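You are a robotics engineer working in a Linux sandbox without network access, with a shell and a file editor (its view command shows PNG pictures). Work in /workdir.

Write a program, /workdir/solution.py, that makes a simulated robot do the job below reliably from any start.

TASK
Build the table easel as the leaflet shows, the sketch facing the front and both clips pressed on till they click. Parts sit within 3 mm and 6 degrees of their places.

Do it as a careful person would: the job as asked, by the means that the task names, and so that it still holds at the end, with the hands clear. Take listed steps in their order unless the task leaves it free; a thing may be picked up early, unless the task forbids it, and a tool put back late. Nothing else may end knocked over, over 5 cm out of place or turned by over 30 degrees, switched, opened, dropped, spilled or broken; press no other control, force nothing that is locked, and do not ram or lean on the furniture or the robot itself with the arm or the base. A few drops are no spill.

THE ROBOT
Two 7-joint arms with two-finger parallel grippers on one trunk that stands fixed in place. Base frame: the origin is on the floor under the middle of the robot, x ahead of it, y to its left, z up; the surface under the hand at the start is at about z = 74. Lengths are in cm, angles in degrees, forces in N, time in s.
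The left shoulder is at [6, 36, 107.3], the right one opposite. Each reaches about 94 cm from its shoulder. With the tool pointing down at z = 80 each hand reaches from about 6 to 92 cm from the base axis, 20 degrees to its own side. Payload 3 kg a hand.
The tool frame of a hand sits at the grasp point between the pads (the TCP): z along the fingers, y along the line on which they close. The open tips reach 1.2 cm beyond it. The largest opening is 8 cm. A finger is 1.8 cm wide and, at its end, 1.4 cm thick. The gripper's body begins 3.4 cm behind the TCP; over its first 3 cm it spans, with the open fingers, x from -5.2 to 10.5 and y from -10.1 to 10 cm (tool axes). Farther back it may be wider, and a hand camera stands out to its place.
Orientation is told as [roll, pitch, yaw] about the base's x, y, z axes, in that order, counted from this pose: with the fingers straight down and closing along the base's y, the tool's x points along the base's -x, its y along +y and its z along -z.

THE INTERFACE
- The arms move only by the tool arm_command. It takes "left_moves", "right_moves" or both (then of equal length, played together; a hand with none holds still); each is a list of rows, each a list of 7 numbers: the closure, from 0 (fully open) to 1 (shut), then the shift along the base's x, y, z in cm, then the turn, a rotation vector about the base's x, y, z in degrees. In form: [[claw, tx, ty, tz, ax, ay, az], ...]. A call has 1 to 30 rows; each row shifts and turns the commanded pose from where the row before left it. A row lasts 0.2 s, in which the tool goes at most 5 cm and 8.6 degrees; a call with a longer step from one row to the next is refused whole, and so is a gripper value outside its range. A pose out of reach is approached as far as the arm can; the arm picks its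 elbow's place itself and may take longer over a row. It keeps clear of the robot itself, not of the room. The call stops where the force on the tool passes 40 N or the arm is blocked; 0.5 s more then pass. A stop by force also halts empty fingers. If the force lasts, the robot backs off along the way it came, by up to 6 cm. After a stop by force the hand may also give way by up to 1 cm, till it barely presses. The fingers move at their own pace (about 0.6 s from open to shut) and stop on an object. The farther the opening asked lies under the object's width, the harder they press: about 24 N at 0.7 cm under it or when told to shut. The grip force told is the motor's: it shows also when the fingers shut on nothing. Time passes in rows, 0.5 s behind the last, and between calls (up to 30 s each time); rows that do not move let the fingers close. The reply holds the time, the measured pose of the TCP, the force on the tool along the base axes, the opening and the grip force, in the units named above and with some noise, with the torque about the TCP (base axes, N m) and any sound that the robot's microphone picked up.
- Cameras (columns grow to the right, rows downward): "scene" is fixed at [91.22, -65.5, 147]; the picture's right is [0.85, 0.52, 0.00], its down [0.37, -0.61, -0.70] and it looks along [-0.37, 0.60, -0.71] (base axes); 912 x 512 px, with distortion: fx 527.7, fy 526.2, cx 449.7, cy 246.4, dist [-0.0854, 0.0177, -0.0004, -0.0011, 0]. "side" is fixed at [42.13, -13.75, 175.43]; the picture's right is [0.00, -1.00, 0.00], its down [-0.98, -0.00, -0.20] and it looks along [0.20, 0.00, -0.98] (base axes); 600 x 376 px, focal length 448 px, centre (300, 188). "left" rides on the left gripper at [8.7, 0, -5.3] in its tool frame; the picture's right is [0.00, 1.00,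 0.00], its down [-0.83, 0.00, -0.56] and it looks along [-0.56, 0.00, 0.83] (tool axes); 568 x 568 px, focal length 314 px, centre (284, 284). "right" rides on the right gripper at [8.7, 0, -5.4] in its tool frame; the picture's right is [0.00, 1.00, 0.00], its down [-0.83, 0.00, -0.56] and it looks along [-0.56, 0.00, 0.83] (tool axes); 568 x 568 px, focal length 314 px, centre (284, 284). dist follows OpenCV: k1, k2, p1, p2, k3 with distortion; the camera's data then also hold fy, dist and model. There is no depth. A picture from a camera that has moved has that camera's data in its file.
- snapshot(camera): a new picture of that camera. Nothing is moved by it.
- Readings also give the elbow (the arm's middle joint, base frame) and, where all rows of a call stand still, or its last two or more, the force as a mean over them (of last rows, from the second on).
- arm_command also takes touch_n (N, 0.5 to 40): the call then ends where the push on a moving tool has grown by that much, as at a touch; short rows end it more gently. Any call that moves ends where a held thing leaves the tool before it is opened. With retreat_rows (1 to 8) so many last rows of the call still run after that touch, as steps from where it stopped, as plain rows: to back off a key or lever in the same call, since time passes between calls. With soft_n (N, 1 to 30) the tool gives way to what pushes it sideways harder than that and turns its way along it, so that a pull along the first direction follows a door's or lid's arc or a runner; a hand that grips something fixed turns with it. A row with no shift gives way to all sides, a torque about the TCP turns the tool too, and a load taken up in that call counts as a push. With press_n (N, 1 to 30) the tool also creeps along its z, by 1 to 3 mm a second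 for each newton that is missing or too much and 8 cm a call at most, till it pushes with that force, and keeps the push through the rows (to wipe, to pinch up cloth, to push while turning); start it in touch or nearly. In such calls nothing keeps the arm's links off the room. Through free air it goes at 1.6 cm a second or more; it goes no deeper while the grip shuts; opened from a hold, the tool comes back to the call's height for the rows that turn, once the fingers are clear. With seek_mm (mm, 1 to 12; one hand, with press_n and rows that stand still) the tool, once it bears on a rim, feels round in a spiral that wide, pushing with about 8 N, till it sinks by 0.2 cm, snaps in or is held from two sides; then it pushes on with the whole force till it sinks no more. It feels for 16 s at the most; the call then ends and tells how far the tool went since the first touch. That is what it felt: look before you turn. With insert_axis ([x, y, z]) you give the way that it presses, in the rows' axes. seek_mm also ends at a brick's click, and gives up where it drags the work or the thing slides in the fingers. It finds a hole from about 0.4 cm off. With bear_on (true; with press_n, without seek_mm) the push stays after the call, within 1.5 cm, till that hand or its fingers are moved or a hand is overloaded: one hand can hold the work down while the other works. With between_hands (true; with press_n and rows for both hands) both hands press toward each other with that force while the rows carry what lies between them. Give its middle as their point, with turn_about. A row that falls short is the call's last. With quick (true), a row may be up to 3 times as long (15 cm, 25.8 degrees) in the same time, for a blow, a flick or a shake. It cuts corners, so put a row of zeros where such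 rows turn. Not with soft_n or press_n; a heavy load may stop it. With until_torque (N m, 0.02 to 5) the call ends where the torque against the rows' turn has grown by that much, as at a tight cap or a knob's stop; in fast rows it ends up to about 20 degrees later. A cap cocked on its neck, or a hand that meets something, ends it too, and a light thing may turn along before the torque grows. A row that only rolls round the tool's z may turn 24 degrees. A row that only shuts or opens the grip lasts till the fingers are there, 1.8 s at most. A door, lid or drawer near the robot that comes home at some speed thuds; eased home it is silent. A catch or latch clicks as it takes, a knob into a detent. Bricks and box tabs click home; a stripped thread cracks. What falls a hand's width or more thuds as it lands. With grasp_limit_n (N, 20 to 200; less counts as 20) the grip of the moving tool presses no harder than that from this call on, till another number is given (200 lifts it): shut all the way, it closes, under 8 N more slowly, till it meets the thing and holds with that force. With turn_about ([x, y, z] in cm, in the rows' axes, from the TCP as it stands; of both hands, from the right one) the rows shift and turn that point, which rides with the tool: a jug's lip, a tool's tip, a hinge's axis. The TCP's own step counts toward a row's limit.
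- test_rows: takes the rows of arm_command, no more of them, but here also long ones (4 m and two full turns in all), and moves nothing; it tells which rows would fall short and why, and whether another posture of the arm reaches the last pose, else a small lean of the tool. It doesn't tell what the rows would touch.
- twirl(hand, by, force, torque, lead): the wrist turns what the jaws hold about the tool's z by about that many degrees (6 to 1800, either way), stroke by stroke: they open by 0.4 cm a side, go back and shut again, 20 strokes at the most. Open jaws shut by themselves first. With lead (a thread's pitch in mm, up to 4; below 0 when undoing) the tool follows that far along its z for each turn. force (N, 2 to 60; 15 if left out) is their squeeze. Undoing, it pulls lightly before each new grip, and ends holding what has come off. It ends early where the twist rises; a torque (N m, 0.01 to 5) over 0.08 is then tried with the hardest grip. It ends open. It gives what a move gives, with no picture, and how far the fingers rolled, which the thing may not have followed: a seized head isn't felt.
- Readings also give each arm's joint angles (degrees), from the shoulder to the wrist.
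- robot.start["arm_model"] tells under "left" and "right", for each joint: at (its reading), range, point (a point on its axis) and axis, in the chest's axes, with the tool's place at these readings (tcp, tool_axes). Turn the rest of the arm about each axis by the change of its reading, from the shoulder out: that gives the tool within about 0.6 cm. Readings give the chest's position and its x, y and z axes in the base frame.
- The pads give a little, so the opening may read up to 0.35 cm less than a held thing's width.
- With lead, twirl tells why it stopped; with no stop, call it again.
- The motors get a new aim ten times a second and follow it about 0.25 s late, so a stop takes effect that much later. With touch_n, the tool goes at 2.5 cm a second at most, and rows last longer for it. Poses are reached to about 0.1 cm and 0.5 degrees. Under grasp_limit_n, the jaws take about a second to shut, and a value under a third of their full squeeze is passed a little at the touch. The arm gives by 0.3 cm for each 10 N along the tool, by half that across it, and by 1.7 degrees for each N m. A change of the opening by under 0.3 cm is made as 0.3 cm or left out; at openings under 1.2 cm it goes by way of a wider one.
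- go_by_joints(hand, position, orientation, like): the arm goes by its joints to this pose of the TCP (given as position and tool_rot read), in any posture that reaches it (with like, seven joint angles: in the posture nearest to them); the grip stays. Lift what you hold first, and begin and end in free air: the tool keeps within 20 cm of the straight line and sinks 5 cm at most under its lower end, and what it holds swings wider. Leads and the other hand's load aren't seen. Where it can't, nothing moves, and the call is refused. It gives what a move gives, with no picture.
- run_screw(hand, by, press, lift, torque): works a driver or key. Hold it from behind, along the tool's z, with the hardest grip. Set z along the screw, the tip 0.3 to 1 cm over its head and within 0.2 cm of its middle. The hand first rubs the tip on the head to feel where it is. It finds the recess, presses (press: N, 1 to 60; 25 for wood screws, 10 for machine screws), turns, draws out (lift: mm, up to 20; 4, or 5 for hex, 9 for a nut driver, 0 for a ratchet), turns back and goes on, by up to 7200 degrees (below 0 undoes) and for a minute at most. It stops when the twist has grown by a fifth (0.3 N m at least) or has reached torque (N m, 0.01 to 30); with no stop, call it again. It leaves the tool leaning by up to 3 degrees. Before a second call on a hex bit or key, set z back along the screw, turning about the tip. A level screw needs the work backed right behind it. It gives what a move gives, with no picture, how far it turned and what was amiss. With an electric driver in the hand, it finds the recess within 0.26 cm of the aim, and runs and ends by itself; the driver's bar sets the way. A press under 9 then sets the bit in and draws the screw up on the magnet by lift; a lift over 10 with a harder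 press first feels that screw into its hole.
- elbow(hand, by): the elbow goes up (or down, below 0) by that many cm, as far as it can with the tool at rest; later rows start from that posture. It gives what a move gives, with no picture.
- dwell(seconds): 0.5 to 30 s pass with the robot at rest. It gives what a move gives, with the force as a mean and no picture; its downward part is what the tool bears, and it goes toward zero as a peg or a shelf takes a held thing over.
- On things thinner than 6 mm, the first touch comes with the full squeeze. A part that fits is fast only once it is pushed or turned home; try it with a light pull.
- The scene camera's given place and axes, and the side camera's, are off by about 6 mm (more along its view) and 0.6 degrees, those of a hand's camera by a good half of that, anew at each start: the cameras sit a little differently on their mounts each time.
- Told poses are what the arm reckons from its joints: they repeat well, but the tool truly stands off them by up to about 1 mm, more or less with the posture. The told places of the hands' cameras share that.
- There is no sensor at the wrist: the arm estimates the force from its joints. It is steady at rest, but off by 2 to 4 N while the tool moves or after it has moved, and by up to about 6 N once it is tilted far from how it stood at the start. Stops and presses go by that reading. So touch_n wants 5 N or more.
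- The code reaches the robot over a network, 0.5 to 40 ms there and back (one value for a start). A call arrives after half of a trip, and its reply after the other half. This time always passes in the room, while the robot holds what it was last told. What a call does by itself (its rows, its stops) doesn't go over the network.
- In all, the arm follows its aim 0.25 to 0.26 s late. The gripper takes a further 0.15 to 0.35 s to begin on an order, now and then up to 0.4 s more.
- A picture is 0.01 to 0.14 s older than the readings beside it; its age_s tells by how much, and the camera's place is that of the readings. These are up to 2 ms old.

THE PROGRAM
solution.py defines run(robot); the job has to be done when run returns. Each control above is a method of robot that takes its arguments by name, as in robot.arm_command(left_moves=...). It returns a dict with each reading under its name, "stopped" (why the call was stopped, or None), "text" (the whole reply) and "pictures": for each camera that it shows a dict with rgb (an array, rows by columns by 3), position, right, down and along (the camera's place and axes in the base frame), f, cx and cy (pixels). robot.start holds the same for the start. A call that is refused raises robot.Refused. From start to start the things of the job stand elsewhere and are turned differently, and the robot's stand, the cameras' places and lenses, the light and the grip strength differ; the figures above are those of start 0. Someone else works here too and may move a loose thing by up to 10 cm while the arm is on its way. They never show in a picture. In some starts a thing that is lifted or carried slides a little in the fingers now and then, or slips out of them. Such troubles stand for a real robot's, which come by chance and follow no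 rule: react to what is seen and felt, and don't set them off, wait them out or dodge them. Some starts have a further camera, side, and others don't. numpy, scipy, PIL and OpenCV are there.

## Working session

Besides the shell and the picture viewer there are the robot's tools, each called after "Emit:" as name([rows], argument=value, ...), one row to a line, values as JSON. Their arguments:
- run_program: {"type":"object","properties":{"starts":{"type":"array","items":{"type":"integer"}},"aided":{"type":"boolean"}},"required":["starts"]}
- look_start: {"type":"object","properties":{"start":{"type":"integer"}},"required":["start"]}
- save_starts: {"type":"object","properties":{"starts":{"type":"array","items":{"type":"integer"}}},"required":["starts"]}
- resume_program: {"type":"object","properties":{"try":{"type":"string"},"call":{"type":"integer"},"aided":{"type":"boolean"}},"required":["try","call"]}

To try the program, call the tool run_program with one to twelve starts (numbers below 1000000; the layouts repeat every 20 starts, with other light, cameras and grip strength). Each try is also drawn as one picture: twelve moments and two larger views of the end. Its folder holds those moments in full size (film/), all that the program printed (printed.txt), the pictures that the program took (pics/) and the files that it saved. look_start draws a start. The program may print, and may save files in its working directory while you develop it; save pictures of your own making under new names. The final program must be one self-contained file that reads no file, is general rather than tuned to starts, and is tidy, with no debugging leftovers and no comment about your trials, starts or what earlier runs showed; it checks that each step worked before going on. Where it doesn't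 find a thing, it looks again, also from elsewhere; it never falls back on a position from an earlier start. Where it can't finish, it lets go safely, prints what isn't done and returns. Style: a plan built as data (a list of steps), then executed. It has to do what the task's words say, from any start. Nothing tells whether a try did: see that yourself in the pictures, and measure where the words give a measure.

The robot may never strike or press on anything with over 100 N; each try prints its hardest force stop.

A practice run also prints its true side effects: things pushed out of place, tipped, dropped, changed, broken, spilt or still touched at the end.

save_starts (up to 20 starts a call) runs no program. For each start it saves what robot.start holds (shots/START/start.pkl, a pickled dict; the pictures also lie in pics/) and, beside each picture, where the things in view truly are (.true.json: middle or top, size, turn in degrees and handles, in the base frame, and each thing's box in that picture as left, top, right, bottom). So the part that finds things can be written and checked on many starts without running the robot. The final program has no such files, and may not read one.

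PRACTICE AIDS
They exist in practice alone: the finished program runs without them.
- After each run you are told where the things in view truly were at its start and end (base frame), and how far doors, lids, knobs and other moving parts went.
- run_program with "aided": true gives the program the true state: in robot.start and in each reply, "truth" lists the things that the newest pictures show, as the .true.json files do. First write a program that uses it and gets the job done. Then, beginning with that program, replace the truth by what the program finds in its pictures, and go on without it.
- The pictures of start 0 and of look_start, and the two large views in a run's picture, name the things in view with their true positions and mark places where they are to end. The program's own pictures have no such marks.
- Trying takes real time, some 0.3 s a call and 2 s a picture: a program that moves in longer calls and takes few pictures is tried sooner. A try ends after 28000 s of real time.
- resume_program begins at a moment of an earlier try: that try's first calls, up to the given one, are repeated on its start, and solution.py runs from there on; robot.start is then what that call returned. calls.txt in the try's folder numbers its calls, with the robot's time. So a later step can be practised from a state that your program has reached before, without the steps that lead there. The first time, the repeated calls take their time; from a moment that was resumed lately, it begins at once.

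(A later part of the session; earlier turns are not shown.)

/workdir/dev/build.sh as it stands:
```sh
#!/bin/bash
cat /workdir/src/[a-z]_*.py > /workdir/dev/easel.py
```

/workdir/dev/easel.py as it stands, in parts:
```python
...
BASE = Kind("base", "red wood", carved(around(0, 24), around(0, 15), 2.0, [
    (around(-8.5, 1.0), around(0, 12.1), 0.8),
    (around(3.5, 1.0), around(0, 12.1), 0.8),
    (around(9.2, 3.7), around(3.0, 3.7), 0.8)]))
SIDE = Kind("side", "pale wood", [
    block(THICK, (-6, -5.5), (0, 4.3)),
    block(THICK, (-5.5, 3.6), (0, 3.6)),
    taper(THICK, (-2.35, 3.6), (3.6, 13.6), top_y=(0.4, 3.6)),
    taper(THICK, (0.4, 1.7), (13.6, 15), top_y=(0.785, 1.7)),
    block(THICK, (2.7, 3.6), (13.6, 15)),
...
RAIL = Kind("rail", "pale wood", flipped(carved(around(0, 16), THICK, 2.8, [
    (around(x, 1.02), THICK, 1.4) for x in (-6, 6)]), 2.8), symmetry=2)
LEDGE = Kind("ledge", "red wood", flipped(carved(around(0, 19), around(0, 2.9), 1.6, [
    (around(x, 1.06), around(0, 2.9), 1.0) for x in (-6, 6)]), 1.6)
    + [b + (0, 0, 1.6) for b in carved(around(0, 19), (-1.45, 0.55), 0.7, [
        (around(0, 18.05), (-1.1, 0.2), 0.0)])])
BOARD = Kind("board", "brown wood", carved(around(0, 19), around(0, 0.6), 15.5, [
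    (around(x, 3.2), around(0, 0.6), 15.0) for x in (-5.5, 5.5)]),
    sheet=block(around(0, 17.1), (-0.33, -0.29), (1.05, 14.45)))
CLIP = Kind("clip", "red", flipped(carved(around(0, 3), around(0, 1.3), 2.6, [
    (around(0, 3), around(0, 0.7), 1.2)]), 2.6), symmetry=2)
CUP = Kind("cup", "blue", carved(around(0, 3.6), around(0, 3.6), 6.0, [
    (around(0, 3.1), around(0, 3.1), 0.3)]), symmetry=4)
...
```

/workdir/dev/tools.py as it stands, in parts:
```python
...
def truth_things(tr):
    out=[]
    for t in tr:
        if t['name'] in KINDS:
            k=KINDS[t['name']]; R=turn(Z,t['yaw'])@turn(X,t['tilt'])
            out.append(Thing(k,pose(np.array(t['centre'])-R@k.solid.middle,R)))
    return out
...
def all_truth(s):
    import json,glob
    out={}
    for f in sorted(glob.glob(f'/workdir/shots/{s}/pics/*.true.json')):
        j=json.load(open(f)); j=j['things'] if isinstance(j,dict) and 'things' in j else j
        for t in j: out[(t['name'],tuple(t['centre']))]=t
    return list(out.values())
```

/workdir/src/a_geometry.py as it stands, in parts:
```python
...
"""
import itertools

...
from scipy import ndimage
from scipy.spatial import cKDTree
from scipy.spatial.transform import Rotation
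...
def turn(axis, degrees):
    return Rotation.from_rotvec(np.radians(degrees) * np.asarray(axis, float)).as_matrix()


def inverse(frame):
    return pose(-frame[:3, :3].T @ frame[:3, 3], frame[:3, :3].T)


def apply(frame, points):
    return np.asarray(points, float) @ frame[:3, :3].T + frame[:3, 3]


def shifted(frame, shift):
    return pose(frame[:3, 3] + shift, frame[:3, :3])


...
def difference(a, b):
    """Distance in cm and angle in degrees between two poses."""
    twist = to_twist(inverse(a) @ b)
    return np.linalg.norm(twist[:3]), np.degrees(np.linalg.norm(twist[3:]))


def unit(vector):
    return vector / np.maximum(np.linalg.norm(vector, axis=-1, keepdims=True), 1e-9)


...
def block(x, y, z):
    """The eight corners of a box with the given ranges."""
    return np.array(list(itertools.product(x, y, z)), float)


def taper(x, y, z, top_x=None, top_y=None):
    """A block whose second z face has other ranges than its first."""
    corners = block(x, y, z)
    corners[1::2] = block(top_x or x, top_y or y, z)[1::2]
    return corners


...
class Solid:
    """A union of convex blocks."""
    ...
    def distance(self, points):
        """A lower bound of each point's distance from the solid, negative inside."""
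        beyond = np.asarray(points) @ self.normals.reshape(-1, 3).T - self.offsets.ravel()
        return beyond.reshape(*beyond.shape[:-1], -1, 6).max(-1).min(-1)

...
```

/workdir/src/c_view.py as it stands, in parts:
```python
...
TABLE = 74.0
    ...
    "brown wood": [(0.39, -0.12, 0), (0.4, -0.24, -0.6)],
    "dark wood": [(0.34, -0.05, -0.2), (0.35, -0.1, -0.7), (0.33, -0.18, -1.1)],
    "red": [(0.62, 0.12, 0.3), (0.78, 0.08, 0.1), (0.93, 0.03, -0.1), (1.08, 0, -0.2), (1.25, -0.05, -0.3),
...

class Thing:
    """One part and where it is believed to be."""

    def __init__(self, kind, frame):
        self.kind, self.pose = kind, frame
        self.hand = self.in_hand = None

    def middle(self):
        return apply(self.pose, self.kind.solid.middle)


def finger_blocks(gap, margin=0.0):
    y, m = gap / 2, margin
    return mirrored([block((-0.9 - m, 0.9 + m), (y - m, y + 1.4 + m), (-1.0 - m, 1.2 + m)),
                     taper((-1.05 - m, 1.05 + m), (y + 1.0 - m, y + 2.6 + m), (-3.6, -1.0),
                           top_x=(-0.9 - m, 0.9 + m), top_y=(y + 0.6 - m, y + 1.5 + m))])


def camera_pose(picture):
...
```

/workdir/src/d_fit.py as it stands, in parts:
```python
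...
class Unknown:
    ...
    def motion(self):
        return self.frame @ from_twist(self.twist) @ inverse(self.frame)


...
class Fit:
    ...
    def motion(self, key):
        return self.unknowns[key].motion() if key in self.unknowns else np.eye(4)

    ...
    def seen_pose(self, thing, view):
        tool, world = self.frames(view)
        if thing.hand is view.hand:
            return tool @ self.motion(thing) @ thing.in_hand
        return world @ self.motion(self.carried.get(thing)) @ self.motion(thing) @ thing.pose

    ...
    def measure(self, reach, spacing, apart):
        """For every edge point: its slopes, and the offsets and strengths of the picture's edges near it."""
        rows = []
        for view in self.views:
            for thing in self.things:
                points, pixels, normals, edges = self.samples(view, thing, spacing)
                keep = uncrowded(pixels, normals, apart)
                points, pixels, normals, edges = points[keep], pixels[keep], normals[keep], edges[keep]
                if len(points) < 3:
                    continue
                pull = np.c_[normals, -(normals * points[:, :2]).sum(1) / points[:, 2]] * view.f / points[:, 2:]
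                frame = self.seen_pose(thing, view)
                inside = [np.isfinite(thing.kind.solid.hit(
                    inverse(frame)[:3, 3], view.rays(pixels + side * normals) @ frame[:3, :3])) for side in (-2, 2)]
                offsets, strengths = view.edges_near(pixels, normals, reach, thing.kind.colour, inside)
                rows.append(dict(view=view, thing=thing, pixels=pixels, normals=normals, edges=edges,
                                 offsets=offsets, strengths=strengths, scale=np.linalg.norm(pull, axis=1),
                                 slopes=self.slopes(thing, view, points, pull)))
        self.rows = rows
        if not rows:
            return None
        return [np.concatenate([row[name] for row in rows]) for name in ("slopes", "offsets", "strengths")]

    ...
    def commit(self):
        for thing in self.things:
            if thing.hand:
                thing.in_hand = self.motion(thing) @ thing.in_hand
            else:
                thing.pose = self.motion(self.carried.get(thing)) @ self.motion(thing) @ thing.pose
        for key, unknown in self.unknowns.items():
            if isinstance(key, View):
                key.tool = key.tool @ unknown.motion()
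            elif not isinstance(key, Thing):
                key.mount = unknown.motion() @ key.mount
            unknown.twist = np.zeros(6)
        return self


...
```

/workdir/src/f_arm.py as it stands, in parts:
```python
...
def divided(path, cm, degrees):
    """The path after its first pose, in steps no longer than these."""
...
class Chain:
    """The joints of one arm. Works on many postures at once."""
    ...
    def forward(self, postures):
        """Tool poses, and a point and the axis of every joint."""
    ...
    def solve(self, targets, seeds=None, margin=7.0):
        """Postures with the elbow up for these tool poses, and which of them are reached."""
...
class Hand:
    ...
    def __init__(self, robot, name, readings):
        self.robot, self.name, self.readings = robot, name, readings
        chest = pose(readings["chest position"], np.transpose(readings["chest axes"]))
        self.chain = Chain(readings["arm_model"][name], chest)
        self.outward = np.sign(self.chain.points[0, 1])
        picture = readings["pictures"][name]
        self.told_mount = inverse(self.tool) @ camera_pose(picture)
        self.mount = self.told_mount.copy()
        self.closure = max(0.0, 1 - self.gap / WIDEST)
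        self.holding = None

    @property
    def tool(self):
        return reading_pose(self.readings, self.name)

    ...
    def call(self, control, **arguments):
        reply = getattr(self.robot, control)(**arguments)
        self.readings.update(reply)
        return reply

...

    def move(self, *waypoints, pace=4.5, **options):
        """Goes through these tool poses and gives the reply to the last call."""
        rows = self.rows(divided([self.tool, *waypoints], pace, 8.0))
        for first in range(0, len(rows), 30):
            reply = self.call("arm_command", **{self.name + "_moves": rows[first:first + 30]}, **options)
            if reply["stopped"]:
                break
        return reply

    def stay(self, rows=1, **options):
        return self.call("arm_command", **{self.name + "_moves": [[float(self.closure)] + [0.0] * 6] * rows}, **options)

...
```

```bash
cd /workdir && python - <<'E'
p='src/c_view.py'; s=open(p).read()
a=s.index('class Thing:'); b=s.index('def finger_blocks')
s=s[:a]+'''class Thing:
    """One part and where it is believed to be: on its own, or in a hand."""

    def __init__(self, kind, frame):
        self.kind, self.frame, self.hand = kind, frame, None

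    @property
    def pose(self):
        return self.hand.tool @ self.frame if self.hand else self.frame

    def middle(self):
        return apply(self.pose, self.kind.solid.middle)

    def pass_to(self, hand):
        self.frame, self.hand = inverse(hand.tool) @ self.pose if hand else self.pose, hand


'''+s[b:]
s=s.replace('"dark wood": [(0.34, -0.05, -0.2), (0.35, -0.1, -0.7), (0.33, -0.18, -1.1)]','"dark wood": [(0.34, -0.05, -0.2), (0.35, -0.1, -0.6), (0.35, -0.2, -0.9), (0.33, -0.18, -1.3)]')
open(p,'w').write(s)
p='src/d_fit.py'; s=open(p).read()
s=s.replace("self.motion(thing) @ thing.in_hand\n        return world","self.motion(thing) @ thing.frame\n        return world")
s=s.replace('''            if thing.hand:
                thing.in_hand = self.motion(thing) @ thing.in_hand
            else:
                thing.pose = self.motion(self.carried.get(thing)) @ self.motion(thing) @ thing.pose
''','''            thing.frame = self.motion(self.carried.get(thing)) @ self.motion(thing) @ thing.frame
''')
s=s.replace('''        for thing in self.things:
            thing.frame''','''        for thing in self.things:
            thing.frame''')
open(p,'w').write(s)
p='src/f_arm.py'; s=open(p).read()
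s=s.replace('''        picture = readings["pictures"][name]
''','''        picture = robot.snapshot(camera=name)["pictures"][name]
''')
s=s.replace('''        self.holding = None
''','''        self.table_shade = None
''')
s=s.replace('''    def stay(self, rows=1''','''    def creep(self, goal, **options):
        """Goes to a pose nearby and takes up what the arm falls short by."""
        for _ in range(3):
            reply = self.move(goal, pace=1.5, settle=1, **options)
            far, angle = difference(self.tool, goal)
            if reply["stopped"] or far < 0.035 and angle < 0.25:
                break
        return reply

    def stay(self, rows=1''')
s=s.replace('''    def move(self, *waypoints, pace=4.5, **options):
        """Goes through these tool poses and gives the reply to the last call."""
        rows = self.rows(divided([self.tool, *waypoints], pace, 8.0))
''','''    def move(self, *waypoints, pace=4.5, settle=0, **options):
        """Goes through these tool poses and gives the reply to the last call."""
        rows = self.rows(divided([self.tool, *waypoints], pace, 8.0) + [waypoints[-1]] * settle)
''')
open(p,'w').write(s)
E
cat > src/g_room.py <<'E'


# ---------------------------------------------------------------------------- keeping clear

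GRIPPER = Solid([
    taper((-3.2, 3.2), (-10.3, 10.3), (-11, -3.4), top_x=(-2.1, 2.1)),
    block((-5.3, -2), (-1.6, 1.6), (-8.3, -4.5)),
    block((7.3, 11.2), (-1.4, 1.4), (-8.4, -4.4)),
    taper((2, 5), (-0.6, 0.6), (-10.2, -6.6), top_x=(7, 9)),
    block((-4.5, 4.5), (-4.5, 4.5), (-22, -11)),
    block((-3.2, 3.2), (-8.6, 8.6), (-16, -11))])
ROOMY = 1.5


def arm_balls(chain, postures):
    """The middles of balls, 6.5 cm in radius, that cover the wrist and the forearm."""
    _, points, axes = chain.forward(np.asarray(postures))
    wrist, forearm = points[:, 4], unit(points[:, 3] - points[:, 4])
    spots = [wrist + along * forearm + across * axes[:, 5] for along in (0, 9) for across in (-5, 0, 5)]
    spots += [wrist + 18 * forearm, wrist + 27 * forearm, points[:, 3], points[:, 6] - 11 * unit(axes[:, 6]) * -1]
    return np.stack(spots, 1)


class Room:
    """What one hand and its load must keep clear of: the table, the wall, things and the other arm."""

    def __init__(self, hand, things, backdrop, wall, others=()):
        self.hand, self.wall = hand, wall
        clouds = [backdrop] + [apply(thing.pose, thing.kind.outline) for thing in things]
        self.points = np.vstack(clouds + list(others))

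    def clearance(self, solid, frame):
        """The distance of a solid at this pose from everything, as far as it is under 3 cm."""
        corners = apply(frame, solid.corners)
        near = self.points[((self.points > corners.min(0) - 3) & (self.points < corners.max(0) + 3)).all(1)]
        near = apply(inverse(frame), near)
        near = near[((near > solid.low - 3) & (near < solid.high + 3)).all(1)]
        return min(corners[:, 2].min() - TABLE, self.wall - 1.5 - corners[:, 0].max(),
                   solid.distance(near).min() if len(near) else 3, 3)

    def arm_clearance(self, posture):
        balls = arm_balls(self.hand.chain, [posture])[0]
        near = self.points[self.points[:, 2] > balls[:, 2].min() - 10]
        nearest = cdist(balls, near).min() if len(near) else np.inf
        return min(nearest, balls[:, 2].min() - TABLE, self.wall - balls[:, 0].max()) - 6.5

    def spare(self, tool, gap, load=None):
        """The clearances of the gripper's body, of the fingers and of the load, a solid with its pose in the tool."""
        return np.array([self.clearance(GRIPPER, tool), self.clearance(fingers(round(gap, 1)), tool),
                         self.clearance(load[0], tool @ load[1]) if load else 3])

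    def way_out(self, tool, direction, gap, load=None, least=0.0):
        """The first roomy pose on a straight way out and the cost of its narrowness, or None if it's blocked."""
        tightest = np.full(3, np.inf)
        for far in np.arange(0, 24, 1.5):
            spare = self.spare(shifted(tool, far * direction), gap, load)
            tightest = np.minimum(tightest, spare)
            if (tightest < (0.3, 0.12, -0.2)).any():
                return None
            if far >= least and spare.min() >= ROOMY:
                return shifted(tool, far * direction), np.maximum((ROOMY, 0.45, -1) - tightest, 0) ** 2 @ (1, 8, 0)
        return None

    def route(self, goal, gap, load=None):
        """Tool poses along the lowest way to a goal that keeps clear, or None."""
        chain, start = self.hand.chain, self.hand.tool
        (last,), (reached,) = chain.solve([goal])
        if not reached:
            return None
        needed = np.minimum(np.minimum(self.spare(start, gap, load), self.spare(goal, gap, load)) - 0.3, 2.2)
        for height in (0, *np.arange(max(start[2, 3], goal[2, 3]) + 2, 128, 4)):
            raised = [shifted(end, Z * max(height - end[2, 3], 0)) for end in (start, goal)]
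            corners = [self.hand.posture, *chain.solve(raised, [self.hand.posture, last])[0], last]
            postures = np.vstack([np.linspace(a, b, int(np.abs(b - a).max() / 2.5) + 2)[1:]
                                  for a, b in zip(corners, corners[1:])])
            tools = chain.forward(postures)[0]
            ends = np.minimum(*(np.linalg.norm(tools[:, :3, 3] - end[:3, 3], axis=1) for end in (start, goal)))
            if all((self.spare(tool, gap, load) >= np.minimum(needed + 0.15 * end, 2.5)).all()
                   and self.arm_clearance(posture) > 0.5 for tool, posture, end in zip(tools, postures, ends)):
                return thinned([start, *tools[:-1], goal])
        return None


@functools.cache
def fingers(gap):
    return Solid(finger_blocks(gap))


def thinned(path):
    """As few of a path's poses as leave each step within one row."""
    kept = [path[0]]
    for here, after in zip(path[1:], path[2:]):
        far, angle = difference(kept[-1], after)
        if far > 4.2 or angle > 7.8:
            kept.append(here)
    return kept[1:] + [path[-1]]
E
sed -i 's/points\[:, 6\] - 11 \* unit(axes\[:, 6\]) \* -1\]/points[:, 6] + 10 * axes[:, 6]]/' src/g_room.py
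sed -i 's/^import itertools/import functools\nimport itertools\nfrom collections import namedtuple/; s/^from scipy.spatial import cKDTree/from scipy.spatial import cKDTree\nfrom scipy.spatial.distance import cdist/' src/a_geometry.py
cat > src/h_grips.py <<'E'


# ---------------------------------------------------------------------------- choosing a grip

Grip = namedtuple("Grip", "tool width cost")
Way = namedtuple("Way", "hand grip gap seat")

# Where each part can be pinched: the point between the pads, the line on which they close, the width, a cost.
PINCHES = {
    SIDE: [((0, 1.9, 13.0), X, 0.9, 0), ((0, 1.3, 11.0), X, 0.9, 1)],
    RAIL: [((x, 0, z), Y, 0.9, 0.25 * abs(x) + cost) for x in (0, -0.6, 0.6, -3, 3, -7.5, 7.5)
           for z, cost in ((1.8, 0), (2.6, 0.4))],
    LEDGE: [((x, 0, 1.5), Y, 2.9, 0.1 * abs(x)) for x in (0, -8.3, 8.3)],
    BOARD: [((x, 0, 14.1), Y, 0.6, 0.2 * abs(x)) for x in (0, -2.5, 2.5, -8.3, 8.3)],
    CLIP: [((0, 0, 2.0), Y, 1.3, 0)],
    CUP: [((0, 0, z), across, 3.6, cost) for across in (X, Y) for z, cost in ((4.6, 0), (5.6, 0.5))],
}


def grips(kind):
    """The tool's poses in a part's frame for all its pinches, from every side."""
    for point, across, width, cost in PINCHES[kind]:
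        for way, degrees in itertools.product((across, -across), range(0, 360, 15)):
            along = turn(across, degrees) @ (-Z if across is not Z else Y)
            yield Grip(pose(point, np.c_[np.cross(way, along), way, along]), width, cost)


def lean(tool):
    return np.degrees(np.arccos(np.clip(-tool[..., 2, 2], -1, 1)))


def strain(hand, tools):
    """Postures for these tool poses and what each costs; out of reach costs without end."""
    tools = np.asarray(tools)
    postures, costs = np.zeros((len(tools), 7)), np.full(len(tools), np.inf)
    upright = lean(tools) < 80
    if upright.any():
        found, reached = hand.chain.solve(tools[upright])
        room = np.minimum(found - hand.chain.low, hand.chain.high - found).min(1)
        cost = (lean(tools[upright]) / 30) ** 2 + (np.maximum(25 - room, 0) / 12) ** 2
        cost += (np.maximum(60 - found[:, 3], 0) / 15) ** 2 + (np.maximum(np.abs(found[:, 4]) - 40, 0) / 50) ** 2
        cost += np.maximum(-hand.outward * tools[upright, 1, 3], 0) / 25
        postures[upright], costs[upright] = found, np.where(reached, cost, np.inf)
    return postures, costs


def cheapest(options, extra_cost):
    """The best of some (cost, option) pairs, with a further cost that is worked out only where it can matter."""
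    best = np.inf, None
    for cost, option in sorted(options, key=lambda entry: entry[0]):
        if cost >= best[0]:
            break
        cost += extra_cost(option)
        if cost < best[0]:
            best = cost, option
    return best
E
cat > src/i_steps.py <<'E'


# ---------------------------------------------------------------------------- the plan

# A part's seat in the base's frame, the way in which it comes out of it, and how deep it sits in it.
Step = namedtuple("Step", "name kind seat out depth")

LEAN = turn(X, -18.6)
BOARD_SEAT = pose((-2.5, -2.66, 5.4), LEAN) @ pose((0, -0.3, 0))
PLAN = [
    Step("left side", SIDE, pose((-8.5, 0, 0.8)), Z, 1.2),
    Step("right side", SIDE, pose((3.5, 0, 0.8)), Z, 1.2),
    Step("low rail", RAIL, pose((-2.5, 4.8, 2.6)), Z, 2.8),
    Step("top rail", RAIL, pose((-2.5, 2.2, 13.0)), Z, 2.8),
    Step("ledge", LEDGE, pose((-2.5, -3.95, 3.8)), Z, 1.3),
    Step("board", BOARD, BOARD_SEAT, Z, 0.9),
    Step("left clip", CLIP, BOARD_SEAT @ pose((-5.5, 0, 13.6)), LEAN @ Z, 1.9),
    Step("right clip", CLIP, BOARD_SEAT @ pose((5.5, 0, 13.6)), LEAN @ Z, 1.9),
    Step("cup", CUP, pose((9.2, 3.0, 0.8)), Z, 1.2),
]
E
cat > tmp/t2.py <<'E'
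import sys; sys.path.insert(0,'/workdir/dev')
from ba import *
class H0:
    def __init__(s,st,n):
        s.name=n; s.chain=Chain(st['arm_model'][n],pose(st['chest position'],np.transpose(st['chest axes']))); s.outward=np.sign(s.chain.points[0,1])
import json
def layout(s):
    st=pickle.load(open(f'/workdir/shots/{s}/start.pkl','rb')); tr=all_truth(s); T=truth_things(tr)
    L=[t for t in tr if t['name']=='easel leaflet'][0]; R=turn(Z,L['yaw'])
    P=np.array([(x,-11.2+z/1.65+d,z) for x in np.arange(-23,23.1,1.6) for z in np.arange(0,29,1.6) for d in (0,2.5,5,7.5)])@R.T+(L['centre'][0],L['centre'][1],74)
    return st,T,P,L['centre'][0]+12
for s in map(int,sys.argv[1:]):
    t0=time.time(); st,T,P,wall=layout(s); H=[H0(st,n) for n in('left','right')]; base=[t for t in T if t.kind is BASE][0]; done=[]; out=[]
    for step in PLAN:
        opts=[]; seat=base.pose@step.seat; G=list(grips(step.kind))
        for h in H:
            places=[strain(h,[seat@tw_@g.tool for g in G]) for tw_ in step.kind.twins]
            for t in T:
                if t.kind is step.kind and t not in done:
                    q,c=strain(h,[t.pose@g.tool for g in G])
                    for tw_,(q2,c2) in zip(step.kind.twins,places):
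                        opts+=[(g.cost+c[i]+c2[i]+abs(q[i,6]-q2[i,6])/600,(h,t,g,seat@tw_,q[i],q2[i],spare)) for i,g in enumerate(G) for spare in (1.6,)]
        def extra(o):
            h,t,g,seat,q,q2,spare=o; gap=g.width+spare; load=(t.kind.solid,inverse(g.tool))
            full=Room(h,T,P,wall); rest=Room(h,[x for x in T if x is not t],P,wall); after=Room(h,[x for x in T if x is not t]+[Thing(t.kind,seat)],P,wall)
            a,b=t.pose@g.tool,seat@g.tool; c=0
            for leg in (lambda:after.way_out(b,-b[:3,2],g.width+1.0),lambda:full.way_out(a,-a[:3,2],gap,least=6),lambda:rest.way_out(b,base.pose[:3,:3]@step.out,g.width,load),lambda:rest.way_out(a,Z,g.width,load)):
                r=leg()
                if r is None or not h.chain.solve([r[0]])[1][0]: return np.inf
                c+=r[1]/2
            if min(full.arm_clearance(q),after.arm_clearance(q2))<1: return np.inf
            return c
        c,o=cheapest(opts,extra)
        if o is None: out.append(step.name+' NONE'); t=[t for t in T if t.kind is step.kind and t not in done][0]; t.frame=seat
        else:
            h,t,g,seat=o[:4]; out.append(f"{h.name[0]}{c:.1f}:{g.tool[0,3]:g}/{lean(t.pose@g.tool):.0f}"); t.frame=seat
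        done.append(t)
    print(s,round(time.time()-t0),*out,flush=True)
E
dev/build.sh; (python tmp/t2.py 0 1 2 3 4 5 6 7 8 9 > tmp/o1.txt 2>&1 & python tmp/t2.py 10 11 12 13 14 15 16 17 18 19 > tmp/o2.txt 2>&1; wait; cat tmp/o1.txt tmp/o2.txt)
```

```text
Traceback (most recent call last):
  File "/workdir/tmp/t2.py", line 13, in <module>
    t0=time.time(); st,T,P,wall=layout(s); H=[H0(st,n) for n in('left','right')]; base=[t for t in T if t.kind is BASE][0]; done=[]; out=[]
                                ~~~~~~^^^
  File "/workdir/tmp/t2.py", line 9, in layout
    L=[t for t in tr if t['name']=='easel leaflet'][0]; R=turn(Z,L['yaw'])
      ~~~~~~~~~~~~~~~~~~~~~~~~~~~~~~~~~~~~~~~~~~~~~^^^
IndexError: list index out of range
10 7 l0.2:0/0 l0.2:0/0 low rail NONE l2.2:0/15 ledge NONE l1.4:0/0 l1.2:0/0 l1.5:0/0 l13.3:0/60
Traceback (most recent call last):
  File "/workdir/tmp/t2.py", line 13, in <module>
    t0=time.time(); st,T,P,wall=layout(s); H=[H0(st,n) for n in('left','right')]; base=[t for t in T if t.kind is BASE][0]; done=[]; out=[]
                                ~~~~~~^^^
  File "/workdir/tmp/t2.py", line 9, in layout
    L=[t for t in tr if t['name']=='easel leaflet'][0]; R=turn(Z,L['yaw'])
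      ~~~~~~~~~~~~~~~~~~~~~~~~~~~~~~~~~~~~~~~~~~~~~^^^
IndexError: list index out of range
```

```bash
cd /workdir && cat > tmp/t3.py <<'E'
import sys; sys.path.insert(0,'/workdir/dev')
from ba import *
base=Thing(BASE,pose((0,0,74))); T=[base]
for step in PLAN:
    seat=base.pose@step.seat; t=Thing(step.kind,seat); rest=Room(None,T,np.zeros((0,3)),200); after=Room(None,T+[t],np.zeros((0,3)),200); res=[]
    for g in grips(step.kind):
        b=seat@g.tool
        if lean(b)>50: continue
        sp=np.min([after.spare(shifted(b,-b[:3,2]*d),g.width+1) for d in np.arange(0,16,1.5)],0); sp2=np.min([rest.spare(shifted(b,step.out*d),g.width,(t.kind.solid,inverse(g.tool))) for d in np.arange(0,16,1.5)],0)
        res.append((min(sp[0],sp2[0],2*sp[1],1.2)-lean(b)/200,g.tool[:3,3],round(lean(b)),b[:3,0].round(1),sp.round(2)[:2],sp2.round(2)))
    print(step.name)
    if step.kind in(RAIL,LEDGE,CUP,BOARD):
        for r in sorted(res,key=lambda r:-r[0])[:4]: print('   ',*r[1:])
    T.append(t)
E
python tmp/t3.py
```

```text
left side
right side
low rail
    [-0.6  0.   1.8] 0 [-1.  0.  0.] [0.45 0.5 ] [ 0.45  1.2  -0.  ]
    [-0.6  0.   2.6] 0 [-1.  0.  0.] [0.45 0.5 ] [ 0.45  2.   -0.  ]
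    [0.6 0.  1.8] 0 [1. 0. 0.] [0.45 0.5 ] [ 0.45  1.2  -0.  ]
    [0.6 0.  2.6] 0 [1. 0. 0.] [0.45 0.5 ] [ 0.45  2.   -0.  ]
top rail
    [0.  0.  1.8] 0 [-1.  0.  0.] [2.4 0.5] [3. 3. 0.]
    [0.  0.  1.8] 0 [1. 0. 0.] [2.4 0.5] [3. 3. 0.]
    [0.  0.  2.6] 0 [-1.  0.  0.] [3.  0.5] [3. 3. 0.]
    [0.  0.  2.6] 0 [1. 0. 0.] [3.  0.5] [3. 3. 0.]
ledge
    [8.3 0.  1.5] 45 [-0.7  0.   0.7] [1.99 0.27] [1.02 0.27 0.  ]
    [-8.3  0.   1.5] 45 [0.7 0.  0.7] [1.99 0.27] [1.02 0.27 0.  ]
    [8.3 0.  1.5] 45 [ 0.7  0.  -0.7] [0.49 0.27] [0.49 0.27 0.  ]
    [-8.3  0.   1.5] 45 [-0.7  0.  -0.7] [0.49 0.27] [0.49 0.27 0.  ]
board
    [ 0.   0.  14.1] 19 [-1.  0.  0.] [2.  0.5] [ 3.    1.35 -0.05]
    [ 0.   0.  14.1] 19 [1. 0. 0.] [2.  0.5] [ 3.    1.35 -0.05]
    [-2.5  0.  14.1] 19 [-1.  0.  0.] [2.  0.5] [ 3.    1.35 -0.05]
    [-2.5  0.  14.1] 19 [1. 0. 0.] [2.  0.5] [ 3.    1.35 -0.05]
left clip
right clip
cup
    [0.  0.  5.6] 45 [ 0.7  0.  -0.7] [1.39 0.5 ] [1.18 0.52 0.  ]
    [0.  0.  4.6] 45 [ 0.7  0.  -0.7] [0.59 0.5 ] [0.59 0.51 0.  ]
    [0.  0.  5.6] 45 [ 0.   0.7 -0.7] [0.29 0.5 ] [ 0.25 -0.39  0.  ]
    [0.  0.  5.6] 45 [ 0.  -0.7  0.7] [0.29 0.5 ] [ 0.25 -0.39  0.  ]
```

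```bash
cd /workdir && python - <<'E'
p='src/h_grips.py'; s=open(p).read()
s=s.replace("LEDGE: [((x, 0, 1.5), Y, 2.9, 0.1 * abs(x)) for x in (0, -8.3, 8.3)],","LEDGE: [((x, 0, z), Y, 2.9, 0.1 * abs(x) + z - 1.5) for x in (0, -8.3, 8.3, -8.8, 8.8) for z in (1.5, 1.8)],")
s=s.replace("CUP: [((0, 0, z), across, 3.6, cost) for across in (X, Y) for z, cost in ((4.6, 0), (5.6, 0.5))],","CUP: [(x * np.cross(across, Z) + z * Z, across, 3.6, 0.3 * abs(x) + cost) for across in (X, Y)\n          for x in (0, -1.1, 1.1) for z, cost in ((4.6, 0), (5.6, 0.4))],")
s=s.replace("range(0, 360, 15)","np.arange(0, 360, 7.5)")
open(p,'w').write(s)
p='tmp/t2.py'; s=open(p).read()
s=s.replace("L=[t for t in tr if t['name']=='easel leaflet'][0];","L=([t for t in tr if t['name']=='easel leaflet']+[dict(yaw=-90,centre=(95,0))])[0];")
s=s.replace("for leg in (lambda","for k,leg in enumerate((lambda").replace("g.width,load)):\n","g.width,load))):\n")
s=s.replace("if r is None or not h.chain.solve([r[0]])[1][0]: return np.inf","if r is None or not h.chain.solve([r[0]])[1][0]: why[(k,r is None)]+=1; return np.inf")
s=s.replace("<1: return np.inf","<1: why['arm']+=1; return np.inf").replace("opts=[];","opts=[]; why=Counter();").replace("import json","from collections import Counter").replace("' NONE'","' NONE'+str(dict(why))")
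open(p,'w').write(s)
E
dev/build.sh; (python tmp/t2.py 0 1 2 3 4 5 6 7 8 9 > tmp/o1.txt 2>&1 & python tmp/t2.py 10 11 12 13 14 15 16 17 18 19 > tmp/o2.txt 2>&1; wait; cat tmp/o1.txt tmp/o2.txt)
```

```text
0 16 l0.0:0/0 l0.5:0/0 l1.5:-0.6/0 l1.0:3/0 ledge NONE{(0, True): 360, (1, True): 55, (0, False): 8} board NONE{'arm': 59, (0, True): 86, (2, False): 3, (0, False): 2} left clip NONE{'arm': 37, (1, True): 3, (0, False): 8, (0, True): 34, (1, False): 1} right clip NONE{'arm': 32, (1, False): 1, (0, True): 19, (1, True): 4} cup NONE{(0, True): 1447, (2, True): 26, (1, True): 54, 'arm': 18, (1, False): 8, (0, False): 6}
1 15 l0.0:0/0 l0.2:0/0 l2.6:-3/8 l1.1:0/8 ledge NONE{(0, True): 401, (1, True): 61, (2, True): 3, 'arm': 5, (1, False): 1, (0, False): 4} l3.3:-8.3/15 left clip NONE{'arm': 27, (0, False): 8, (1, True): 13, (0, True): 45} right clip NONE{'arm': 29, (2, False): 2, (0, True): 27, (1, True): 6} cup NONE{(0, True): 2020, (2, True): 27, 'arm': 14, (1, False): 6, (1, True): 12}
2 7 l0.0:0/0 l0.1:0/0 l1.3:-0.6/0 l0.8:0/0 l5.1:-8.8/30 l2.8:-8.3/8 l1.4:0/0 l4.3:0/15 cup NONE{(0, True): 282, (2, True): 12, 'arm': 10, (1, False): 5}
3 7 l0.0:0/0 l0.2:0/0 low rail NONE{} top rail NONE{} l5.7:8.8/30 board NONE{(0, False): 7, 'arm': 37, (0, True): 60, (2, False): 1} left clip NONE{'arm': 10, (1, True): 3, (0, False): 8, (0, True): 34} right clip NONE{'arm': 23, (0, False): 2, (1, True): 4, (0, True): 9} cup NONE{(0, True): 188, (1, True): 15}
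4 10 l0.2:0/0 l0.2:0/0 l1.9:-0.6/0 l0.8:0/8 l6.2:-8.8/30 l1.5:0/8 l1.4:0/0 l1.6:0/0 cup NONE{(0, True): 1612, (1, True): 54, (2, True): 2, (0, False): 6}
5 17 l0.0:0/0 l0.1:0/0 low rail NONE{(0, True): 2125, (1, True): 14, 'arm': 6, (0, False): 4, (1, False): 2} l6.2:-3/38 l4.0:8.8/30 l1.3:0/0 l1.1:0/0 l1.4:0/0 l9.6:0/60
6 10 l0.0:0/0 l0.1:0/0 l1.7:-0.6/0 l1.6:0/15 l4.2:8.8/30 l2.9:-8.3/8 l1.0:0/0 l1.4:0/8 cup NONE{(0, True): 1586, (1, True): 40, (0, False): 12}
7 14 l0.2:0/0 l0.2:0/0 l3.2:3/8 l3.9:3/23 ledge NONE{(0, True): 488, (1, True): 51, 'arm': 2, (0, False): 8, (1, False): 1} l1.0:0/0 l1.1:0/0 l1.4:0/0 cup NONE{(0, True): 1971}
8 9 l0.3:0/0 l0.3:0/0 l1.3:-0.6/0 l0.5:0/0 ledge NONE{(0, True): 345, (1, True): 52, (2, True): 2, (1, False): 2} board NONE{'arm': 57, (0, True): 40, (0, False): 4, (1, False): 3} left clip NONE{'arm': 66, (1, True): 14, (0, True): 18, (0, False): 4} right clip NONE{'arm': 22, (0, True): 10, (0, False): 4} l6.9:0/38
9 19 l0.1:0/0 l0.4:0/0 l1.9:-0.6/0 top rail NONE{(1, True): 408, (0, True): 543, (0, False): 10} l9.8:-8.8/30 board NONE{'arm': 59, (0, True): 87, (1, False): 3, (1, True): 2} left clip NONE{'arm': 53, (1, True): 16, (1, False): 5, (0, True): 54} right clip NONE{'arm': 31, (0, True): 29, (1, False): 2, (1, True): 6} cup NONE{(0, True): 2289, (2, True): 38, (0, False): 6, 'arm': 14, (1, True): 23, (1, False): 1}
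10 16 l0.2:0/0 l0.2:0/0 l3.4:-3/8 l3.6:-3/23 ledge NONE{(0, True): 525, (1, True): 89, (0, False): 4} l1.4:0/0 l1.2:0/0 l1.5:0/0 l5.7:0/30
11 13 l0.0:0/0 l0.4:0/0 l1.3:0.6/0 l0.5:0/0 ledge NONE{(0, True): 59, (1, True): 39, (1, False): 1, (2, True): 2, (3, True): 4} l3.0:-8.3/15 left clip NONE{'arm': 32, (1, True): 19, (0, True): 55, (0, False): 8, (1, False): 1} right clip NONE{'arm': 29, (0, True): 29, (1, True): 4} cup NONE{(0, True): 1620, (2, True): 37, 'arm': 32, (1, True): 42, (0, False): 6, (1, False): 5}
12 13 l0.0:0/0 l0.1:0/0 l1.3:-0.6/0 l0.5:0/0 l5.2:-8.8/30 board NONE{'arm': 45, (0, False): 4, (0, True): 70, (2, False): 1} left clip NONE{'arm': 31, (0, False): 4, (1, True): 5, (0, True): 44, (1, False): 1} right clip NONE{'arm': 26, (1, False): 1, (0, True): 15, (1, True): 4} cup NONE{(0, True): 1609, (2, True): 12, (1, True): 34, (0, False): 3}
13 12 l0.9:0/0 l0.5:0/0 l2.1:-0.6/0 l1.0:0/8 ledge NONE{(0, True): 455, (1, True): 18, (2, True): 5, (1, False): 4, 'arm': 5, (0, False): 6} l4.3:-8.3/8 left clip NONE{'arm': 53, (1, True): 23, (0, False): 7, (0, True): 61} right clip NONE{'arm': 31, (0, True): 27, (0, False): 2, (1, True): 4} l4.8:0/30
14 11 l0.5:0/0 l0.3:0/0 l1.8:-0.6/0 l1.0:0/0 l4.7:8.8/30 l3.6:-2.5/15 l2.0:0/0 right clip NONE{'arm': 34, (0, True): 18, (1, True): 6, (1, False): 1, (0, False): 4} l4.1:0/30
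15 11 l0.5:0/0 l0.3:0/0 l1.5:0.6/0 l0.5:-0.6/8 l5.1:8.8/30 l8.0:-8.3/38 left clip NONE{'arm': 46, (1, True): 23, (0, False): 6, (0, True): 50} right clip NONE{'arm': 26, (0, True): 22, (1, True): 2} cup NONE{(0, True): 739, (1, True): 12, 'arm': 1, (2, True): 1}
16 13 l0.1:0/0 l0.1:0/0 low rail NONE{(0, True): 1681, (1, True): 6, 'arm': 12, (0, False): 8, (1, False): 2} l2.5:3/15 l3.9:8.8/30 l1.7:-2.5/8 l1.1:0/0 l1.5:0/8 l4.8:-1.1/30
17 12 l0.0:0/0 l0.2:0/0 l1.3:-0.6/0 l0.5:0/0 l4.6:-8.8/30 l3.2:-8.3/8 l1.6:0/8 right clip NONE{'arm': 26, (0, False): 4, (0, True): 17, (1, True): 7} cup NONE{(0, True): 1970, (2, True): 18, (1, True): 49, (1, False): 8, 'arm': 14}
18 13 l0.1:0/0 l0.2:0/0 l1.9:0.6/0 l0.6:0/0 l5.2:8.8/30 l3.3:-8.3/0 l1.6:0/8 right clip NONE{'arm': 41, (0, True): 26, (1, False): 2, (1, True): 8, (0, False): 2} l12.4:0/60
19 13 l0.0:0/0 l0.2:0/0 l1.8:-0.6/0 l0.7:-0.6/0 l5.1:8.8/30 l4.0:-8.3/15 l1.6:0/0 right clip NONE{'arm': 34, (0, True): 35, (1, False): 1, (1, True): 8, (0, False): 1} cup NONE{(0, True): 2470, (1, True): 59, (2, True): 26, (1, False): 10, 'arm': 38, (0, False): 3}
```

```bash
cd /workdir && python - <<'E'
p='src/g_room.py'; s=open(p).read()
s=s.replace("    _, points, axes = chain.forward(np.asarray(postures))","    tools, points, axes = chain.forward(np.asarray(postures))").replace("points[:, 6] + 10 * axes[:, 6]]","tools[:, :3, 3] - 20 * tools[:, :3, 2]]")
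open(p,'w').write(s)
E
dev/build.sh; (python tmp/t2.py 0 1 2 3 4 5 6 7 8 9 > tmp/o1.txt 2>&1 & python tmp/t2.py 10 11 12 13 14 15 16 17 18 19 > tmp/o2.txt 2>&1; wait; cat tmp/o1.txt tmp/o2.txt)
```

```text
0 7 l0.0:0/0 l0.5:0/0 l1.5:-0.6/0 l1.0:3/0 ledge NONE{(0, True): 360, (1, True): 55, (0, False): 8} r0.4:0/0 r0.5:0/0 r0.6:0/0 r2.8:-1.1/30
1 6 l0.0:0/0 l0.2:0/0 r2.5:-0.6/0 l0.8:-3/0 r4.7:8.8/30 r0.6:0/0 r0.9:0/0 r0.6:0/0 r4.0:1.1/30
2 5 l0.0:0/0 l0.1:0/0 l1.3:-0.6/0 l0.8:0/0 l5.1:-8.8/30 r1.8:2.5/15 l1.4:0/0 r1.1:0/15 r2.9:-1.1/30
3 4 l0.0:0/0 l0.2:0/0 low rail NONE{} top rail NONE{} r4.6:8.8/30 r0.6:0/8 r1.6:0/15 r0.5:0/0 cup NONE{(0, True): 188, (1, True): 15}
4 9 l0.2:0/0 l0.2:0/0 l1.9:-0.6/0 l0.8:0/8 l6.2:-8.8/30 r1.0:0/0 r1.1:0/0 r1.2:0/0 cup NONE{(0, True): 1612, (1, True): 54, (2, True): 2, (0, False): 6}
5 10 l0.0:0/0 l0.1:0/0 r2.8:-0.6/0 l2.3:3/8 l4.0:8.8/30 r0.8:0/0 r1.1:0/0 r1.0:0/8 l9.6:0/60
6 8 l0.0:0/0 l0.1:0/0 l1.7:-0.6/0 l1.6:0/15 l4.2:8.8/30 r0.9:0/0 l1.0:0/0 r0.8:0/0 cup NONE{(0, True): 1586, (1, True): 40, (0, False): 12}
7 10 l0.2:0/0 l0.2:0/0 r2.9:0.6/0 l1.7:0/8 r7.4:-8.8/38 r0.8:0/0 r0.9:0/0 r0.8:0/0 cup NONE{(0, True): 1971}
8 5 l0.3:0/0 l0.3:0/0 l1.3:-0.6/0 l0.5:0/0 ledge NONE{(0, True): 345, (1, True): 52, (2, True): 2, (1, False): 2} r0.7:0/0 r0.6:0/0 r1.0:0/0 l6.9:0/38
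9 12 l0.1:0/0 l0.4:0/0 l1.9:-0.6/0 top rail NONE{(1, True): 408, (0, True): 543, (0, False): 10} r4.5:-8.8/30 r0.5:0/0 r0.6:0/0 r0.6:0/0 r3.3:0/30
10 9 l0.2:0/0 l0.2:0/0 r2.4:-0.6/0 l1.9:0/8 ledge NONE{(0, True): 525, (1, True): 89, (0, False): 4} r1.2:0/8 r0.7:0/8 l1.5:0/0 l5.7:0/30
11 5 l0.0:0/0 l0.4:0/0 l1.3:0.6/0 l0.5:0/0 ledge NONE{(0, True): 59, (1, True): 39, (1, False): 1, (2, True): 2, (3, True): 4} r0.4:0/0 r0.7:0/0 r0.7:0/8 r3.1:0/30
12 8 l0.0:0/0 l0.1:0/0 l1.3:-0.6/0 l0.5:0/0 r5.0:8.8/30 r0.6:0/0 r0.9:0/0 r0.5:0/0 cup NONE{(0, True): 1609, (2, True): 12, (1, True): 34, (0, False): 3}
13 6 r0.8:0/0 l0.5:0/0 r1.9:-0.6/0 l0.9:0/0 r5.9:8.8/30 r0.5:0/0 r0.6:0/0 r0.6:0/0 l4.8:0/30
14 7 l0.5:0/0 l0.3:0/0 l1.8:-0.6/0 l1.0:0/0 l4.7:8.8/30 r0.5:0/0 r0.6:0/0 r0.6:0/0 l4.1:0/30
15 7 l0.5:0/0 l0.3:0/0 l1.5:0.6/0 l0.5:-0.6/8 l5.1:8.8/30 r0.6:0/0 r0.6:0/0 r0.8:0/0 cup NONE{(0, True): 739, (1, True): 12, 'arm': 1, (2, True): 1}
16 8 l0.1:0/0 l0.1:0/0 r3.2:-0.6/0 l2.6:-7.5/0 l3.9:8.8/30 r0.9:0/0 l1.1:0/0 r0.9:0/0 r3.8:0/30
17 7 l0.0:0/0 l0.2:0/0 l1.3:-0.6/0 l0.5:0/0 l4.6:-8.8/30 r0.5:0/0 r1.1:0/8 r0.5:0/0 r3.7:0/30
18 11 l0.1:0/0 l0.2:0/0 l1.9:0.6/0 l0.6:0/0 l5.2:8.8/30 r0.5:0/0 r0.6:0/0 r0.7:0/0 r11.4:0/60
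19 7 l0.0:0/0 l0.2:0/0 l1.8:-0.6/0 l0.7:-0.6/0 r5.0:8.8/30 r0.5:0/0 r0.8:0/0 r0.5:0/0 r5.2:0/30
```

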